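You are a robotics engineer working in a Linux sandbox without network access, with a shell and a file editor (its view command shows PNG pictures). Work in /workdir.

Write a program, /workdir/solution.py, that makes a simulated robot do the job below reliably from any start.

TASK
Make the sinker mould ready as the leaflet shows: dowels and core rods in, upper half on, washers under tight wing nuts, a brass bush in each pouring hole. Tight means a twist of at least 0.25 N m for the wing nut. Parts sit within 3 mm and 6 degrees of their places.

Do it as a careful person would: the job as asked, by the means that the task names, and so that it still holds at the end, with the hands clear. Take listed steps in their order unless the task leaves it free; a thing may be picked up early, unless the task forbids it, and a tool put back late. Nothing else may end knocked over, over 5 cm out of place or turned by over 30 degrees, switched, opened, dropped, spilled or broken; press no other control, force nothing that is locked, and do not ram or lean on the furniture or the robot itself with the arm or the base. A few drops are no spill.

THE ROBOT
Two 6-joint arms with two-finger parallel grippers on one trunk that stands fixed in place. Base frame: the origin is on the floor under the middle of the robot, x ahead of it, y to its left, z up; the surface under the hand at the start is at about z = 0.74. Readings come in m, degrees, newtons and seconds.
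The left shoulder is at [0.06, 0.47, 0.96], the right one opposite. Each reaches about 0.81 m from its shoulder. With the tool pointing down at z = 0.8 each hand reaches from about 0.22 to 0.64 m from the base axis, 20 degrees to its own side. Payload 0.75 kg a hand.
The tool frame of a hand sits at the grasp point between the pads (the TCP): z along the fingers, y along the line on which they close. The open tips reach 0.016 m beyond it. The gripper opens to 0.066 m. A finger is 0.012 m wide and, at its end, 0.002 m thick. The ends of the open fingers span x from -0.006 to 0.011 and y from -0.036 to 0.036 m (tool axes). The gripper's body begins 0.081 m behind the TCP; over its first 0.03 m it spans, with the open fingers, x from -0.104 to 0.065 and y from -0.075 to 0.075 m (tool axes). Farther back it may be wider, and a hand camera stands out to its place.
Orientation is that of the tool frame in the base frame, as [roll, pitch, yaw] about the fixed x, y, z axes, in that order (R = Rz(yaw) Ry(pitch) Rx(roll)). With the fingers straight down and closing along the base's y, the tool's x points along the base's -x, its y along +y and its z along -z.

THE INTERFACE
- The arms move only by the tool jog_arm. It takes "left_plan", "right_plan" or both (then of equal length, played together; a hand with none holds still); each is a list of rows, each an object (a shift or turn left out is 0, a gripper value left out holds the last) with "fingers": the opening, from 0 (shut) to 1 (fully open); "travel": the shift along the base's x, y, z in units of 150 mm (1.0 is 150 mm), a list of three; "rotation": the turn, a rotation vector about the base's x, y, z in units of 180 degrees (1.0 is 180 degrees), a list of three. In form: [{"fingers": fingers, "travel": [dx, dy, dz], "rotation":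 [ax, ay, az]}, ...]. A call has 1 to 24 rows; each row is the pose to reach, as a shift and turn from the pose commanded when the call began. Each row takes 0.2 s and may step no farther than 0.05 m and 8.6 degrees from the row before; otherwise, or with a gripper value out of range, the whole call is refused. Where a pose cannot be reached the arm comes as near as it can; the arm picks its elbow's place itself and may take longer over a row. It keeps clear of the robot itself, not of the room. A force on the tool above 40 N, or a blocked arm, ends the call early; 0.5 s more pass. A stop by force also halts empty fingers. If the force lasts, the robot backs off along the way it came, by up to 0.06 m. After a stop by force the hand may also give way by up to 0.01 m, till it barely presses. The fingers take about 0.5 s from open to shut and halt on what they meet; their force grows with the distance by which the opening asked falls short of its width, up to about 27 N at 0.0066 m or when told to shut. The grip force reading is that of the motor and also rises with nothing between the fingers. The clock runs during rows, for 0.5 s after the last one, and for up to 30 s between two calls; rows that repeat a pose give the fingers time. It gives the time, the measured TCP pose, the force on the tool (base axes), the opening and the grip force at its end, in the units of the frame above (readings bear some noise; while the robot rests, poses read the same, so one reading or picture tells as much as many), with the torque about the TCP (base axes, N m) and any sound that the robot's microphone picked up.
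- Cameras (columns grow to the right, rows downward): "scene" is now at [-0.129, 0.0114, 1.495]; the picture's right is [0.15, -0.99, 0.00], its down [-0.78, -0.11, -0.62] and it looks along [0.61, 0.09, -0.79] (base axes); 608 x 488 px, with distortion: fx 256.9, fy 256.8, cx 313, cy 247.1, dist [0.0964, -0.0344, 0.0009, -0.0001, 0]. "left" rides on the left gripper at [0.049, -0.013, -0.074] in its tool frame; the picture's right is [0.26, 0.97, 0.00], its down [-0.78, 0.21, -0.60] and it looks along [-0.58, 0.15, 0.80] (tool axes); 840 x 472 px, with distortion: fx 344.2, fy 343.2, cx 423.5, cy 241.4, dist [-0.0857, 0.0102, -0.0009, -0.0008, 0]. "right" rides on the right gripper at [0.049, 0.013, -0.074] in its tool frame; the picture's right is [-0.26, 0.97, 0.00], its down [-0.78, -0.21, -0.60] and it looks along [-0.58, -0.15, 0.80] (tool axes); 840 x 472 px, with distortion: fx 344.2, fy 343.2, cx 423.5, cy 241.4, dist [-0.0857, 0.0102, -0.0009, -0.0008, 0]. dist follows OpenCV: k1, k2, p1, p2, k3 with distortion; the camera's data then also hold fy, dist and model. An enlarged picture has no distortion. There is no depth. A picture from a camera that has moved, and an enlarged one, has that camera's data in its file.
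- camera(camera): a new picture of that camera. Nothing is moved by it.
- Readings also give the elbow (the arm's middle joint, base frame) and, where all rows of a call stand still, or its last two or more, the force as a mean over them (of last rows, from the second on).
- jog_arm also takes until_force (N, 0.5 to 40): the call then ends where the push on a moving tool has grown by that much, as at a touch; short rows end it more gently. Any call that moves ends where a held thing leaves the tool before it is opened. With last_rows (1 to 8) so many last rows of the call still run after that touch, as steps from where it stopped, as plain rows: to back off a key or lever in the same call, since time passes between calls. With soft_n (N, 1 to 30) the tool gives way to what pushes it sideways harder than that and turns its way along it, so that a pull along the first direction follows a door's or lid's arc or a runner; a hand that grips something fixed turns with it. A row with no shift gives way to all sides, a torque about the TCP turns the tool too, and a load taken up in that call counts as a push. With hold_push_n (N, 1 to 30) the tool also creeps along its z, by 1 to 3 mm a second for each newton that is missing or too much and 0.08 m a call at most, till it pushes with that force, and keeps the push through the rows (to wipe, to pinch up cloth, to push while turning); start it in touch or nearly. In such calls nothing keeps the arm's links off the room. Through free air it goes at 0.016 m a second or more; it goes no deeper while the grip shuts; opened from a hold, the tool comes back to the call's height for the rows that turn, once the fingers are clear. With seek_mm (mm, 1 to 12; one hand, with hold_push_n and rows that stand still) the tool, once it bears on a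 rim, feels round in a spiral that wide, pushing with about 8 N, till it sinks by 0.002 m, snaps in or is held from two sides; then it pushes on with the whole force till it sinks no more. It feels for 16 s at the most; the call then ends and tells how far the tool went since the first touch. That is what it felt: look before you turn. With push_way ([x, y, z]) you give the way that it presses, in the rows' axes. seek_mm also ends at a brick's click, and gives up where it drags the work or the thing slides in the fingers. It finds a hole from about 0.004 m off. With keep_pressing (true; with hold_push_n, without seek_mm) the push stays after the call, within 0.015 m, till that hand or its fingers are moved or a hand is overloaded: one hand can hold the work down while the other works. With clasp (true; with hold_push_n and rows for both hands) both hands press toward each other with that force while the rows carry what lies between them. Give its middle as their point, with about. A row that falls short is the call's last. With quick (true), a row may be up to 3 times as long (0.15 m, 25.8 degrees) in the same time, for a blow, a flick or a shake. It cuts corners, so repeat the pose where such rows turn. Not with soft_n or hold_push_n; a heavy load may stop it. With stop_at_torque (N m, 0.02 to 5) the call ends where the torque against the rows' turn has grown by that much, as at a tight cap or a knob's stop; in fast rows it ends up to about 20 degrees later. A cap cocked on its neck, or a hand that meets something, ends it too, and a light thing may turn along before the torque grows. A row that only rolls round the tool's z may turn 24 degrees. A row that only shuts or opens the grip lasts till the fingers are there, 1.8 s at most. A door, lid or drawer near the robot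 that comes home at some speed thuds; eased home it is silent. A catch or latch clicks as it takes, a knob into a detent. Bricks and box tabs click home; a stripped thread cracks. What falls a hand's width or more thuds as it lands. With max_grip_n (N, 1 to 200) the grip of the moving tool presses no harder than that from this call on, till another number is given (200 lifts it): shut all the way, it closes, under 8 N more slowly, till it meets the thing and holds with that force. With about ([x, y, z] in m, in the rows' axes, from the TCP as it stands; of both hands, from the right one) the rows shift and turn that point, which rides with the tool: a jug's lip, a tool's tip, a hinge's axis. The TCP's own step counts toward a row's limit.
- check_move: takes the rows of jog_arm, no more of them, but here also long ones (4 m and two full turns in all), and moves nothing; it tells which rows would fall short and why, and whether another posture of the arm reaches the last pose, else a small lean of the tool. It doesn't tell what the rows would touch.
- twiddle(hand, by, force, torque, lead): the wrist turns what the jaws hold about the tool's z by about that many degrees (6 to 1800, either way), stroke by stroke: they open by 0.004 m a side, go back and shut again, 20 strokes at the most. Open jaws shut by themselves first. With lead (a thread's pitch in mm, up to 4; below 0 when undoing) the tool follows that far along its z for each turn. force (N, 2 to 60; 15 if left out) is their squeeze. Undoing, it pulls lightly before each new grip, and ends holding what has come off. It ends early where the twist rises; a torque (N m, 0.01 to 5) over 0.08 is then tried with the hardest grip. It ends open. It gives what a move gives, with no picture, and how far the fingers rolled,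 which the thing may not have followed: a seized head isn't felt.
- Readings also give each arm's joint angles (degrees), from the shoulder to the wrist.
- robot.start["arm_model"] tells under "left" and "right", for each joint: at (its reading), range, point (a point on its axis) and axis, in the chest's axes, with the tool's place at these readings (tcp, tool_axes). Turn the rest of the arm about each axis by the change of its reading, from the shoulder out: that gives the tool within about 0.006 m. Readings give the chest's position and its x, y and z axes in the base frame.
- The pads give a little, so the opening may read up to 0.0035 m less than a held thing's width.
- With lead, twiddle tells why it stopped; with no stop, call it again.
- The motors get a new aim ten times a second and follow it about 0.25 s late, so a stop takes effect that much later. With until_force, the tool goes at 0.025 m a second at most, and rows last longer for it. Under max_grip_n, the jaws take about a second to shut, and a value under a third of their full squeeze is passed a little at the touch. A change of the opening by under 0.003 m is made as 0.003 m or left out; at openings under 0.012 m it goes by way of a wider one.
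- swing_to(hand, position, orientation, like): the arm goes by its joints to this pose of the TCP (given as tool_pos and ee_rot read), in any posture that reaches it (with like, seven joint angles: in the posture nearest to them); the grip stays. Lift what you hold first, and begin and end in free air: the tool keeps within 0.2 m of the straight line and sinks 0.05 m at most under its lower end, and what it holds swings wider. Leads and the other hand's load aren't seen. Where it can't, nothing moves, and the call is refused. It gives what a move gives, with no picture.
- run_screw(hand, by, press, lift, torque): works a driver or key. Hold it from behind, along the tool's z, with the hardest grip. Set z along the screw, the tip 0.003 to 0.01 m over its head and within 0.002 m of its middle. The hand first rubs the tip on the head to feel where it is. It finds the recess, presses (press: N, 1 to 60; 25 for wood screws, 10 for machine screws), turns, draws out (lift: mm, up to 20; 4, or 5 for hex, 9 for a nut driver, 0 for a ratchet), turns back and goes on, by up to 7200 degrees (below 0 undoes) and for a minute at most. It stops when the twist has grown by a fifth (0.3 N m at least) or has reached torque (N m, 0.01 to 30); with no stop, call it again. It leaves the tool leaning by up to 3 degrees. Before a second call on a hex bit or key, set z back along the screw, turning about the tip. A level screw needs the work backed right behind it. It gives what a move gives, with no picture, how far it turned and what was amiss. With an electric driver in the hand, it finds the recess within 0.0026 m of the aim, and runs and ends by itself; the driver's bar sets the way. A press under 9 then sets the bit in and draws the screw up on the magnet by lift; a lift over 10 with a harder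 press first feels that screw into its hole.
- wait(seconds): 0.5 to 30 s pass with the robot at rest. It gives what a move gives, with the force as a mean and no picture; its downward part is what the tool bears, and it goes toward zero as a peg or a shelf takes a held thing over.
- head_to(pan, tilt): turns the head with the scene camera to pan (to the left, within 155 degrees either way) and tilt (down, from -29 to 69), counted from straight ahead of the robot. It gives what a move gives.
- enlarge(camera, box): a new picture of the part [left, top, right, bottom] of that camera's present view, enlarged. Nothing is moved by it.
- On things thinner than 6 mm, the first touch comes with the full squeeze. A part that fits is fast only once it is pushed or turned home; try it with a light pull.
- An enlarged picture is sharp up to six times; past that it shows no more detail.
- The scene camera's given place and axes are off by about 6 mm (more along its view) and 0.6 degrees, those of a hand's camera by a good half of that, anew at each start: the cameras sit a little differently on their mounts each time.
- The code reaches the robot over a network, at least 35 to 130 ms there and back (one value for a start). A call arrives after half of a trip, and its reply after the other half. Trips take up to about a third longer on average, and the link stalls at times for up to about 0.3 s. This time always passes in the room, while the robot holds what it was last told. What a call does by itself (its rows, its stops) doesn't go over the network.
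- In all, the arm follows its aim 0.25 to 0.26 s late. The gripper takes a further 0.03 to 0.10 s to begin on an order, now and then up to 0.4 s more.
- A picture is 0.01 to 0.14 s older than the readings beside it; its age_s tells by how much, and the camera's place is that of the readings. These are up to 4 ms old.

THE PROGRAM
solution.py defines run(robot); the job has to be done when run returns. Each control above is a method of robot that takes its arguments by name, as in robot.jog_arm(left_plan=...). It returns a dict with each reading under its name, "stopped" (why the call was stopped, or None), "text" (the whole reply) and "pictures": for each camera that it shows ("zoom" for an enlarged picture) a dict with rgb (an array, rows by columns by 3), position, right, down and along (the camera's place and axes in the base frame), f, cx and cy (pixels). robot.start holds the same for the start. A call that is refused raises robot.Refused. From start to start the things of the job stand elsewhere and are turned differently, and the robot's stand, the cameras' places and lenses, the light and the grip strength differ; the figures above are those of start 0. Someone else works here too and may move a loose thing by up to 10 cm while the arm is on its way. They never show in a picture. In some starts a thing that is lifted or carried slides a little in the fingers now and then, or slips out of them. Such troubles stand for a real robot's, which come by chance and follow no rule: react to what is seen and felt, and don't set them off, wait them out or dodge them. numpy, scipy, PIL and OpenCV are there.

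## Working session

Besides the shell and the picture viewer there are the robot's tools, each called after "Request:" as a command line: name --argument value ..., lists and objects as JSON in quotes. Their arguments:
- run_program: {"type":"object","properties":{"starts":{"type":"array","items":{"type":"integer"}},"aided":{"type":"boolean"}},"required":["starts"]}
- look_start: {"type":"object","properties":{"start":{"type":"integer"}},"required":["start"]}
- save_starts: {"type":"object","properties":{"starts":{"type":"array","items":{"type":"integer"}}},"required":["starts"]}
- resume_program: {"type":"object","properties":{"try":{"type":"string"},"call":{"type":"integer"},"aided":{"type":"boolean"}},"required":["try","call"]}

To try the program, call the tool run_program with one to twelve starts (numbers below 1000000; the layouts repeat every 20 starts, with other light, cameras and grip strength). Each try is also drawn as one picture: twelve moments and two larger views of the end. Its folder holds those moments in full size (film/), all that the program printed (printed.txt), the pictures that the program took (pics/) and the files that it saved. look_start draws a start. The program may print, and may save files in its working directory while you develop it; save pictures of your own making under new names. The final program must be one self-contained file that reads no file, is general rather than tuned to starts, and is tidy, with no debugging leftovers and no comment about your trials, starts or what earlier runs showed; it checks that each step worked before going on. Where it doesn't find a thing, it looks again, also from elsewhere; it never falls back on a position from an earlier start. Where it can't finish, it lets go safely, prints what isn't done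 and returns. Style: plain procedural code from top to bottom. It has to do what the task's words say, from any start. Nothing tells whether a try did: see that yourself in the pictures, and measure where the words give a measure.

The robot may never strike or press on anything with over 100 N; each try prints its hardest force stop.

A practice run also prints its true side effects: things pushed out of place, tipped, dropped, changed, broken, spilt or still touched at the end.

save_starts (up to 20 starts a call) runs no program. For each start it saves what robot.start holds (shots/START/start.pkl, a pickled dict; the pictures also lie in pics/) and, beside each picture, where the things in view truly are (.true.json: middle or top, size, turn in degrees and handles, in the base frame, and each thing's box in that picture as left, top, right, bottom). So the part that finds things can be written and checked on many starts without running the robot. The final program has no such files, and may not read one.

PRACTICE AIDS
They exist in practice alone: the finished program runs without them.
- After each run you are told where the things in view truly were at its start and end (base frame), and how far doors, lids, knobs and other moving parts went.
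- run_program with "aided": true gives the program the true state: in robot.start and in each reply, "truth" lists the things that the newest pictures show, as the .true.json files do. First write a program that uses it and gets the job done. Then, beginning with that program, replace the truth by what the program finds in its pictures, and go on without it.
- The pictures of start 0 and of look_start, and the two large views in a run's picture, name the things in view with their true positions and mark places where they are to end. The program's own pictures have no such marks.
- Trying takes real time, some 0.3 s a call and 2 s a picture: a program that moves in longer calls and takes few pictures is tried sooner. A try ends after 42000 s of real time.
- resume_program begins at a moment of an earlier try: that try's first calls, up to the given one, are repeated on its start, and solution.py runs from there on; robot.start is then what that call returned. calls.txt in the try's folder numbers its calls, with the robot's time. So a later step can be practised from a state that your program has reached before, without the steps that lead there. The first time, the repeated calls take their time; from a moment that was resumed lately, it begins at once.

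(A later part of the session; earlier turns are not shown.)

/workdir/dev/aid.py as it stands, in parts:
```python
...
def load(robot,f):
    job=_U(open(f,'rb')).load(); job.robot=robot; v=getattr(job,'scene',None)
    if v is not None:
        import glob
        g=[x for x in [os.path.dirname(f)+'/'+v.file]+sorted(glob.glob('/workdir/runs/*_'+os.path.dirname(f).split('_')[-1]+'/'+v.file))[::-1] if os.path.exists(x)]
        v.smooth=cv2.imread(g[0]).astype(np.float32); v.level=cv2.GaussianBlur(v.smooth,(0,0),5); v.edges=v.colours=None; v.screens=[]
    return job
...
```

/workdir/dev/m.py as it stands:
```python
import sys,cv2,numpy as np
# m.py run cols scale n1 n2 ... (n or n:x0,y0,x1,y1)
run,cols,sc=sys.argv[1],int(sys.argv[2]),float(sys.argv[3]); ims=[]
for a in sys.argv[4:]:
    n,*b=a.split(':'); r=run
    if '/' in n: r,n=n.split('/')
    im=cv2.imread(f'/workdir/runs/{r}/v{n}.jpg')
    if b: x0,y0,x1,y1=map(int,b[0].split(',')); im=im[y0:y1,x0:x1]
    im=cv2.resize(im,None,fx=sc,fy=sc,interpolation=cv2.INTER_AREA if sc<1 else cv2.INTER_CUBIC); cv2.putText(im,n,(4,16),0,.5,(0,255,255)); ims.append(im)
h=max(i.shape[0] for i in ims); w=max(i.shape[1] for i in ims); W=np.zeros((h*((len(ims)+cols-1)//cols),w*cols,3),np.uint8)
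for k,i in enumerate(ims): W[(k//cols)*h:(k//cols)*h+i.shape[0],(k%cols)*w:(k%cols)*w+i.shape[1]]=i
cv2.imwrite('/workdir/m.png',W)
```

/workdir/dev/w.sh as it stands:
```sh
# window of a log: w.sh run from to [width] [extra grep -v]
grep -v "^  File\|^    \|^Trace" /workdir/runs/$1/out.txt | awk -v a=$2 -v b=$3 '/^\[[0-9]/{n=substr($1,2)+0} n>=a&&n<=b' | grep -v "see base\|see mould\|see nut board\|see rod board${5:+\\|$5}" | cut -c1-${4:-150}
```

View /workdir/m.png

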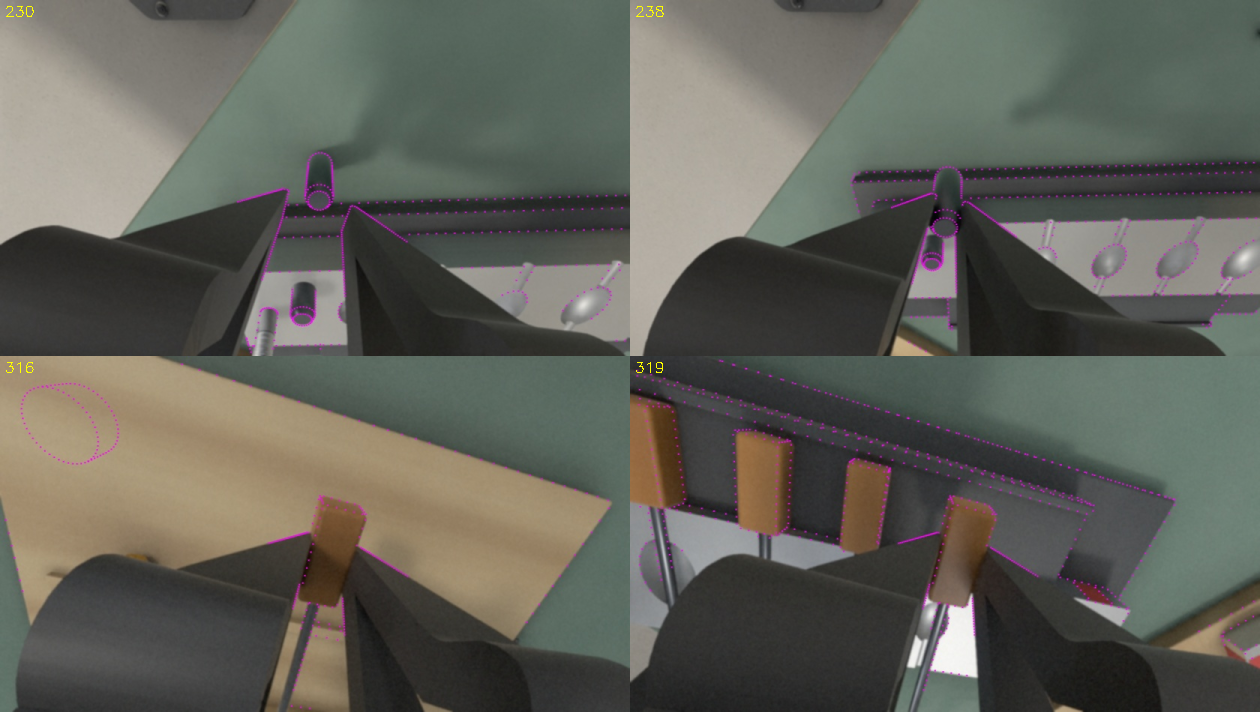

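```bash
cd /workdir; grep "DRAG\|base at" runs/033_start107/out.txt | cut -c1-140; bash dev/w.sh 033_start107 810 850 130 "misfit"; echo ...; bash dev/w.sh 033_start107 925 945 130 "misfit"
```

```text
[74] DRAG left -1 6 tool z [ 0.17  0.   -0.98] to [452.34   8.88   9.91]
[90]   base at [466.3, 14.7] 10.8
[90] DRAG left -1 5 tool z [ 0.  0. -1.] to [490.45  42.67   2.44]
[105]   base at [489.1, 42.7] 0.4
[105] DRAG left 1 12 tool z [ 0.64  0.   -0.77] to [475.85 116.57  25.64]
[125]   base at [470.4, 122.5] 22.7
[125] DRAG left -1 11 tool z [ 0.  0. -1.] to [456.62  45.52  42.42]
[144]   base at [461.5, 54.7] 43.3
[144] DRAG left 1 3 tool z [ 0.17  0.   -0.98] to [437.19  43.61  46.43]
[158]   base at [439.2, 47.5] 47.2
[810]   see washer held 0.80 w65 [0.0, 0.0, -0.1, -0.4, 0.0, 0.0] err[-3.6, -0.6, 0.0] tilt 1/1
[817]   jaws 31.8 -> 31.9 N 0.0
[819]   see washer  0.82 w81 [-0.3, 0.1, -1.0, 0.0, 0.1, -0.0] err[-2.4, 0.0, -1.0] tilt 0/0
[819] SEATED washer#11 [-0.1, 0.3, -1.0] 0.1
[819] PICK washer#12 [421.7, -135.7, 761.1] up [0.06, 0.01, 1.0] right grip 9 cost 7.2/0.4
[821]   see washer  0.82 w83 [0.4, 0.1, -0.0, -0.3, -0.9, -0.5] err[-2.9, -0.6, 0.1] tilt 4/0
[823]   see washer  0.83 w83 [0.0, -0.0, -0.0, 0.1, 0.9, 0.2] err[-2.9, -0.6, 0.1] tilt 4/0
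[824]   jaws 31.8 -> 31.9 N 0.0
[830]   jaws 0.0 -> 20.4 N 30.8
[832]   see washer held 0.83 w62 [0.3, -0.1, 0.1, -1.1, 1.0, -0.2] err[-2.8, -0.9, -0.6] tilt 2/0
!! no way to put the washer down
[832] CLEAR
[835]   see washer held 0.77 w63 [0.1, -0.0, -0.1, -0.6, 0.3, -0.1] err[-3.0, -0.1, -0.4] tilt 5/3
[835] SET DOWN [330.0, -130.0, 743.0] [0.1 0.  1. ] q [51. 39. 93. -1. 54.  0.]
[838]   see washer held 0.82 w62 [0.0, 0.0, -0.1, 0.3, 0.4, 0.0] err[-3.3, -0.7, -0.1] tilt 5/3
[845]   jaws 31.8 -> 31.3 N 0.0
[847]   see washer  0.80 w83 [-1.2, -0.2, -0.3, 0.0, -0.3, -0.0] err[-2.9, -0.3, 0.7] tilt 5/0
...
[929]   jaws 0.0 -> 14.8 N 30.8
[931]   see nut held 0.75 w162 [-0.6, 0.0, -0.4, 1.8, 1.1, 0.1] tilt 4
[931] INSERT [-106.0, 18.0, 62.0]
[934]   see nut held 0.75 w162 [0.1, 0.1, 0.0, -0.4, 0.5, 0.1] tilt 1
[939]   see nut held 0.74 w152 [0.7, -0.1, 0.0, 0.2, 2.3, 20.5] tilt 3
!! out of the left hand's reach
[939] CLEAR
[942]   see nut held 0.75 w152 [0.1, -0.0, -0.2, -0.4, -0.6, 0.3] tilt 4
[942] SET DOWN [330.0, 60.0, 750.0] [0. 0. 1.] q [-57.  41.  88.  -1.  44.  15.]
```

```bash
cd /workdir; bash dev/w.sh 033_start107 1030 1070 130 ; echo ...; bash dev/w.sh 033_start107 1195 1270 130 "misfit"
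```

```text
[1032]   on stud 4.9 yaw 23 (23) tilt 0
[1033]   jaws 22.0 -> 22.2 N 0.2
[1036]   jaws 58.0 -> 57.7 N 0.1
[1039]   on stud 4.3 yaw 33 (30) tilt 0
[1040]   jaws 22.0 -> 21.7 N 0.1
[1043]   jaws 58.0 -> 57.8 N 0.0
[1046]   on stud 3.6 yaw 24 (30) tilt 0
[1047]   jaws 22.0 -> 21.8 N 0.1
[1050]   jaws 58.0 -> 58.2 N 0.0
[1052]   on stud 3.0 yaw 33 (30) tilt 0
[1053]   jaws 22.0 -> 22.2 N 0.0
[1056]   jaws 58.0 -> 58.5 N 0.0
[1058]   on stud 2.4 yaw 31 (29) tilt 0
[1059]   jaws 22.0 -> 21.5 N 0.1
[1062]   jaws 58.0 -> 57.7 N 0.1
[1064]   on stud 1.8 yaw 33 (29) tilt 0
[1065]   jaws 22.0 -> 21.7 N 0.2
!! the left arm stopped: stopped (left hand): the held thing left the tool; the commanded pose is now the measured one
...
[1195]   jaws 58.0 -> 57.8 N 0.1
[1197]   on stud 3.1 yaw 9 (6) tilt 0
[1198]   jaws 22.0 -> 21.8 N 0.1
[1201]   jaws 58.0 -> 58.1 N 0.1
[1203]   on stud 2.6 yaw 8 (5) tilt 0
[1204]   jaws 22.0 -> 22.1 N 0.1
[1207]   jaws 58.0 -> 57.6 N 0.0
[1209]   on stud 1.9 yaw 7 (5) tilt 0
[1210]   jaws 22.0 -> 21.6 N 0.0
[1213]   jaws 58.0 -> 57.8 N 0.1
[1215]   on stud 1.4 yaw 7 (4) tilt 0
[1216]   jaws 22.0 -> 21.8 N 0.0
[1219]   jaws 58.0 -> 57.8 N 0.0
[1221]   on stud 0.9 yaw 6 (3) tilt 0
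[1222]   jaws 22.0 -> 21.8 N 0.0
!! the left arm stopped: stopped (left hand): the held thing left the tool; the commanded pose is now the measured one
[1230] CLEAR
[1245] SURVEY doubts []
[1247]   on stud 0.2 yaw 7 (6) tilt 0
!! the nut is not on its stud
[1249] CLEAR
[1263] SURVEY doubts []
[1267] discover right ['nut#14']
[1267] !inspect nut#14 False [355.8, -17.7, 802.2] None 
[1269] discover right ['nut#14']
```

```bash
cd /workdir; python3 - <<'E'
import pickle,numpy as np
L=pickle.load(open('runs/033_start107/log.pkl','rb'))
for n in list(range(1062,1072))+list(range(1220,1232)):
    e=L[n-1]; r=e[2]
    if 'left_tool_pos' in r:
        a=e[1]; 
        print(n,e[0],{k:(len(v) if k.endswith('plan') else '') for k,v in a.items()},r['left_joint angles'][-1],r['left_moment'],r['left_opening'],r['left_finger_force'],r['stopped'])
E
python3 dev/m.py 033_start107 2 0.75 1247 1249 1267 1269
```

```text
1062 jog_arm {'left_plan': 7, 'stop_at_torque': ''} -158.0 [0.18, 0.12, 0.03] 0.0218 0.6 None
1063 jog_arm {'left_plan': 1} -158.3 [0.08, 0.11, 0.02] 0.0577 0.1 None
1064 swing_to {'hand': '', 'position': '', 'orientation': '', 'like': ''} 64.7 [0.04, -0.07, 0.0] 0.0577 0.2 None
1066 jog_arm {'left_plan': 1} 64.9 [-0.04, 0.04, 0.01] 0.0217 0.2 None
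1067 jog_arm {'left_plan': 21, 'stop_at_torque': ''} -102.6 [0.18, 0.1, 0.03] 0.0221 1.2 None
1068 jog_arm {'left_plan': 7, 'stop_at_torque': ''} -156.1 [-0.11, -0.25, 0.1] 0.0231 3.8 stopped in row 7 (left hand): the torque grew by the amount asked; the commanded pose is now the measured one
1069 swing_to {'hand': '', 'position': '', 'orientation': '', 'like': ''} -155.8 [0.05, 0.17, 0.12] 0.0229 3.7 None
1070 swing_to {'hand': '', 'position': '', 'orientation': '', 'like': ''} -157.9 [-0.06, -0.16, 0.45] 0.0235 4.7 None
1071 swing_to {'hand': '', 'position': '', 'orientation': '', 'like': ''} -160.0 [0.0, -0.04, 0.48] 0.0235 9.3 None
1220 jog_arm {'left_plan': 1} -161.6 [-0.23, -0.06, 0.01] 0.0578 0.0 None
1221 swing_to {'hand': '', 'position': '', 'orientation': '', 'like': ''} 61.3 [-0.09, 0.01, -0.03] 0.0578 0.1 None
1223 jog_arm {'left_plan': 1} 61.4 [-0.19, -0.16, 0.02] 0.0218 0.0 None
1224 jog_arm {'left_plan': 21, 'stop_at_torque': ''} -79.9 [0.16, 0.19, 0.1] 0.022 2.9 stopped in row 19 (left hand): the torque grew by the amount asked; the commanded pose is now the measured one
1225 swing_to {'hand': '', 'position': '', 'orientation': '', 'like': ''} -79.9 [0.13, 0.08, 0.02] 0.0222 0.1 None
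1226 swing_to {'hand': '', 'position': '', 'orientation': '', 'like': ''} -83.5 [-0.02, -0.03, 0.01] 0.0224 0.4 None
1227 swing_to {'hand': '', 'position': '', 'orientation': '', 'like': ''} -87.0 [-0.16, -0.13, 0.07] 0.0227 2.4 None
1228 swing_to {'hand': '', 'position': '', 'orientation': '', 'like': ''} -90.8 [-0.19, -0.16, 0.07] 0.0221 1.1 None
1229 swing_to {'hand': '', 'position': '', 'orientation': '', 'like': ''} -92.5 [0.15, -0.04, 0.59] 0.0226 3.5 None
1230 swing_to {'hand': '', 'position': '', 'orientation': '', 'like': ''} -93.1 [-0.46, -0.05, 0.74] 0.0227 2.4 None
1231 swing_to {'hand': '', 'position': '', 'orientation': '', 'like': ''} -90.4 [0.2, 0.16, 0.04] 0.0217 0.1 stopped (left hand): the held thing left the tool; the commanded pose is now the measured one
```

View /workdir/m.png

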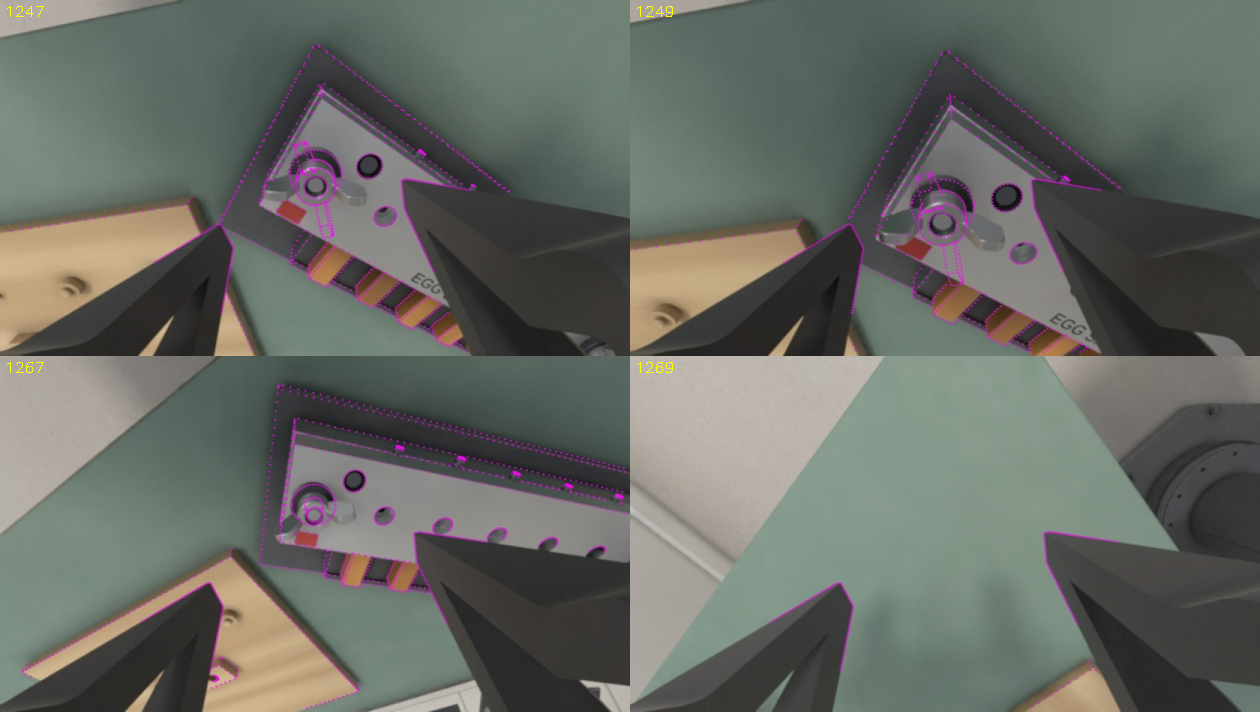

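```bash
cd /workdir; cat dev/aid.py | head -60; python3 - <<'E'
import pickle,numpy as np
L=pickle.load(open('runs/033_start107/log.pkl','rb'))
for n in (334,451,509):
    tr=next(e[2]['truth'] for e in L[n::-1] if 'truth' in e[2])
    print(n,[(t['name'],t['centre'],t.get('turn'),t['tilt']) for t in tr if 'rod' in t['name'] or 'base' in t['name']][:7])
print(tr[0])
E
ls runs/033_start107 | grep -v "^[vc][0-9]"
```

```text
# ---- practice helpers
np.set_printoptions(precision=2,suppress=True,linewidth=200)
import pickle,time,os
U6=np.repeat([1e3,1/DEG],3)
NAMES={'sinker mould base':'base','core rod':'rod','brass sprue bush':'bush','upper mould half':'upper','steel dowel':'dowel','thick washer':'washer','wing nut':'nut'}
def ori(p,yaw=0,tilt=0): return pose(p)@spin(2,yaw*DEG)@spin(1,tilt*DEG)@DOWN
class _P(pickle.Pickler):
    def persistent_id(s,o): return 'R' if o is Record else None
class _U(pickle.Unpickler):
    def persistent_load(s,i): return Record
def _n(job): return getattr(job.robot,'_n',0)
def save(job,name):
    r,v=job.robot,getattr(job,'scene',None); job.robot=None
    if v is not None:
        if not hasattr(v,'file'): v.file=f'scene{getattr(r,"_n",0)}.jpg'; cv2.imwrite(v.file,v.smooth.astype(np.uint8),[1,97]); v.dir=os.getcwd()
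        job.scene=Record(**{k:x for k,x in vars(v).items() if k not in('smooth','level','edges','colours')})
    _P(open(name+'.pkl','wb')).dump(job); job.robot,job.scene=r,v
def load(robot,f):
    job=_U(open(f,'rb')).load(); job.robot=robot; v=getattr(job,'scene',None)
    if v is not None:
        import glob
        g=[x for x in [os.path.dirname(f)+'/'+v.file]+sorted(glob.glob('/workdir/runs/*_'+os.path.dirname(f).split('_')[-1]+'/'+v.file))[::-1] if os.path.exists(x)]
        v.smooth=cv2.imread(g[0]).astype(np.float32); v.level=cv2.GaussianBlur(v.smooth,(0,0),5); v.edges=v.colours=None; v.screens=[]
    return job
def overlay(job,view,name):
    aim_view(job,view); im=(255*(view.smooth/255)**.7).astype(np.uint8)
    for th in known(job)+(fingers_of(job,view.camera) if view.camera!='scene' else []):
        for u,v in outline(view,FORMS[th.kind],place_of(job,th),blockers_for(job,view,th))[2]: cv2.circle(im,(int(u*16),int(v*16)),8,(255,0,255),-1,cv2.LINE_AA,4)
    cv2.imwrite(name+'.jpg',im[...,::-1])
334 [('sinker mould base', [0.442, 0.048, 0.77], None, 0), ('core rod', [0.444, 0.457, 0.758], None, 0), ('core rod', [0.359, 0.388, 0.746], None, 0), ('core rod', [0.444, 0.365, 0.758], None, 0), ('core rod', [0.486, 0.1, 0.772], None, 1), ('core rod', [0.389, 0.196, 0.751], None, 12)]
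451 [('sinker mould base', [0.442, 0.048, 0.77], None, 0), ('core rod', [0.444, 0.457, 0.758], None, 0), ('core rod', [0.359, 0.388, 0.746], None, 0), ('core rod', [0.416, 0.026, 0.772], None, 1), ('core rod', [0.394, 0.0, 0.772], None, 1), ('core rod', [0.463, 0.075, 0.772], None, 1)]
509 [('sinker mould base', [0.442, 0.048, 0.77], None, 0), ('core rod', [0.444, 0.457, 0.758], None, 0), ('core rod', [0.359, 0.388, 0.746], None, 0), ('core rod', [0.416, 0.026, 0.772], None, 1), ('core rod', [0.394, 0.0, 0.772], None, 1), ('core rod', [0.44, 0.05, 0.772], None, 1)]
{'name': 'sinker mould base', 'centre': [0.442, 0.048, 0.77], 'size': [0.26, 0.11, 0.06], 'yaw': 47.0, 'tilt': 0, 'foot_top_z': [0.74, 0.8]}
calls.txt
film
film.png
log.pkl
out.txt
pics
printed.txt
scene1088.jpg
scene1245.jpg
scene1314.jpg
scene1374.jpg
scene1471.jpg
scene1539.jpg
scene1602.jpg
scene1668.jpg
scene170.jpg
scene1757.jpg
scene1815.jpg
scene1874.jpg
scene1944.jpg
scene2030.jpg
scene265.jpg
scene348.jpg
scene465.jpg
scene523.jpg
scene74.jpg
scene859.jpg
scene965.jpg
solution.py
```

```bash
cd /workdir; cat > dev/seated.py <<'E'
import pickle,numpy as np,sys,glob
# seated.py NNN : true places of things on the base (base axes, mm), last seen
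for d in sorted(glob.glob(f'/workdir/runs/{sys.argv[1]}*')):
    L=pickle.load(open(d+'/log.pkl','rb')); out={}; b=None
    for e in L:
        tr=e[2].get('truth') if isinstance(e[2],dict) else None
        if not tr: continue
        b=next((t for t in tr if 'base' in t['name']),b)
        if not b: continue
        a=np.radians(b['yaw']); R=np.array([[np.cos(a),np.sin(a)],[-np.sin(a),np.cos(a)]])
        for t in tr:
            p=R@(np.array(t['centre'])-b['centre'])[:2]*1e3
            if t is not b and abs(p[0])<120 and abs(p[1])<45 and t['name'] in sys.argv[2:] and abs(t['centre'][2]-.772)<.002:
                out[(t['name'][:8],round(p[0]/17))]=(p.round(1).tolist(),t['centre'][2],t['tilt'])
    print(d[-12:],[v[0] for k,v in sorted(out.items())])
E
python3 dev/seated.py 033 "core rod"; python3 dev/seated.py 033 "steel dowel"; grep "SEATED rod" runs/033_start107/out.txt | head -12
```

```text
033_start100 [[-67.9, 2.6], [-33.9, 2.4], [0.6, 3.6], [34.6, 3.4], [68.6, 3.2]]
033_start107 [[-67.8, 3.6], [-33.7, 4.6], [-0.5, 3.6], [34.2, 3.9], [68.2, 3.5]]
033_start109 [[-67.6, 3.4], [-34.2, 4.5], [0.6, 5.8], [34.2, 5.5], [67.8, 5.2]]
033_start112 [[-68.4, 5.4], [-34.3, 5.2], [-0.2, 4.0], [33.8, 4.8], [67.9, 3.6]]
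033_start100 [[-88.1, 33.0], [89.6, 32.2]]
033_start107 [[-89.0, 31.6], [88.8, 32.9]]
033_start109 [[-88.7, 31.8], [88.9, 33.2]]
033_start112 [[-88.9, 33.4], [89.5, 31.7]]
[334] !UNSEATED rod#7 [0.1, 0.2, 2.5] 0.9
[385] SEATED rod#7 [-0.2, 0.5, 2.1] 1.0
[423] SEATED rod#6 [0.1, -0.1, 2.1] 0.8
[451] !UNSEATED rod#5 [-0.0, 0.4, 3.0] 0.7
[509] !UNSEATED rod#5 [-0.0, 0.7, 2.6] 1.1
[573] SEATED rod#5 [-0.2, 0.7, 2.3] 0.9
[607] SEATED rod#8 [0.0, 0.0, 2.1] 0.6
[683] SEATED rod#9 [-0.4, 0.4, 2.2] 0.9
[689] SEATED rod#7 [0.2, -0.3, 1.1] 0.4
[689] SEATED rod#6 [-0.1, 1.0, 0.9] 0.3
[689] SEATED rod#5 [-0.1, -0.6, 0.5] 0.5
[689] SEATED rod#9 [-0.1, -1.0, -0.1] 0.5
```

```bash
cd /workdir; bash dev/w.sh 033_start112 590 720 130 "jaws\|misfit" | head -40; grep -h "TIGHTEN" runs/033*/out.txt | cut -c1-170; python3 - <<'E'
import pickle,numpy as np
for s in (100,107,109,112):
    L=pickle.load(open(f'runs/033_start{s}/log.pkl','rb'))
    seen={}
    # jumps of bushes before they are touched
    last=None
    for n,e in enumerate(L[:700]):
        tr=e[2].get('truth') if isinstance(e[2],dict) else None
        if not tr: continue
        for t in tr:
            if 'bush' in t['name']:
                k=tuple(np.round(np.array(t['centre'])*100).astype(int)[:2])
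                if not any(abs(k[0]-a)+abs(k[1]-b)<=1 for a,b in seen): seen[k]=n
    print(s,{(int(a),int(b)):n for (a,b),n in seen.items()})
E
```

```text
[595]   see nut held 0.76 w113 [-0.3, 0.0, -0.1, -1.1, 0.9, -2.3] tilt 91
[595] SET DOWN [373.8, -71.4, 800.5] [0.1 0.5 0.9] q [ 72.  56.  69. -56.  83.  43.]
[598]   see nut held 0.75 w111 [-0.1, -0.1, -0.0, 0.9, 1.2, 0.5] tilt 29
[608]   see nut  0.71 w154 [-0.8, 0.2, -1.0, 0.4, 5.4, -11.4] tilt 5
[608] PICK nut#13 [369.1, -66.8, 797.0] up [-0.03, 0.09, 1.0] right grip 0 cost 0.7/0.3
[610]   see nut  0.74 w168 [-1.6, 0.2, 0.9, -0.1, -4.2, 1.7] tilt 1
[612]   see nut  0.72 w192 [-0.1, 0.1, 0.0, 0.7, -1.4, -0.1] tilt 1
[622]   see nut held 0.77 w169 [-0.6, 0.0, -0.3, -1.1, 2.6, 0.1] tilt 3
[622] INSERT [106.0, 18.0, 62.0]
[624]   see nut held 0.76 w157 [0.0, -0.0, -0.0, 0.2, 0.4, 0.2] tilt 1
[629]   see nut held 0.75 w158 [0.0, -0.1, -0.0, 0.7, 0.0, 0.5] tilt 1
[639]   on stud 6.5 yaw -129 (-108) tilt 0
[642]   on stud 7.1 yaw -129 (-129) tilt 0
[648]   on stud 7.4 yaw 116 (115) tilt 0
[656]   on stud 7.3 yaw 114 (116) tilt 0
[663]   on stud 6.8 yaw 101 (116) tilt 0
[670]   on stud 6.4 yaw 117 (116) tilt 0
!! the nut does not go down
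[674] CLEAR
[688] SURVEY doubts []
[690]   on stud 5.7 yaw 104 (115) tilt 0
[692]   on stud 5.5 yaw 104 (104) tilt 0
[699]   on stud 5.1 yaw 109 (111) tilt 0
[706]   on stud 4.5 yaw 101 (111) tilt 0
[713]   on stud 4.0 yaw 114 (110) tilt 0
[720]   on stud 3.5 yaw 104 (110) tilt 0
[1102] TIGHTEN True [0.07, 0.27, 0.3, 0.5, 0.67, 0.06]
[728] TIGHTEN True [0.35, 0.61, 0.77, 0.1]
[868] TIGHTEN True [0.07, 0.37, 0.58, 0.54, 0.12]
100 {(30, 35): 0, (36, 47): 0, (50, 32): 0, (38, 42): 0, (32, 29): 0, (46, 21): 494, (31, 14): 518}
107 {(46, 42): 0, (60, 46): 0, (56, 36): 0, (56, 32): 0, (56, 27): 0}
109 {(43, 41): 0, (47, 43): 0, (50, 37): 0, (53, 47): 0, (36, 27): 0, (42, 29): 263}
112 {(56, 14): 0, (63, 36): 0, (56, 26): 0, (42, 30): 0, (53, 18): 0}
```

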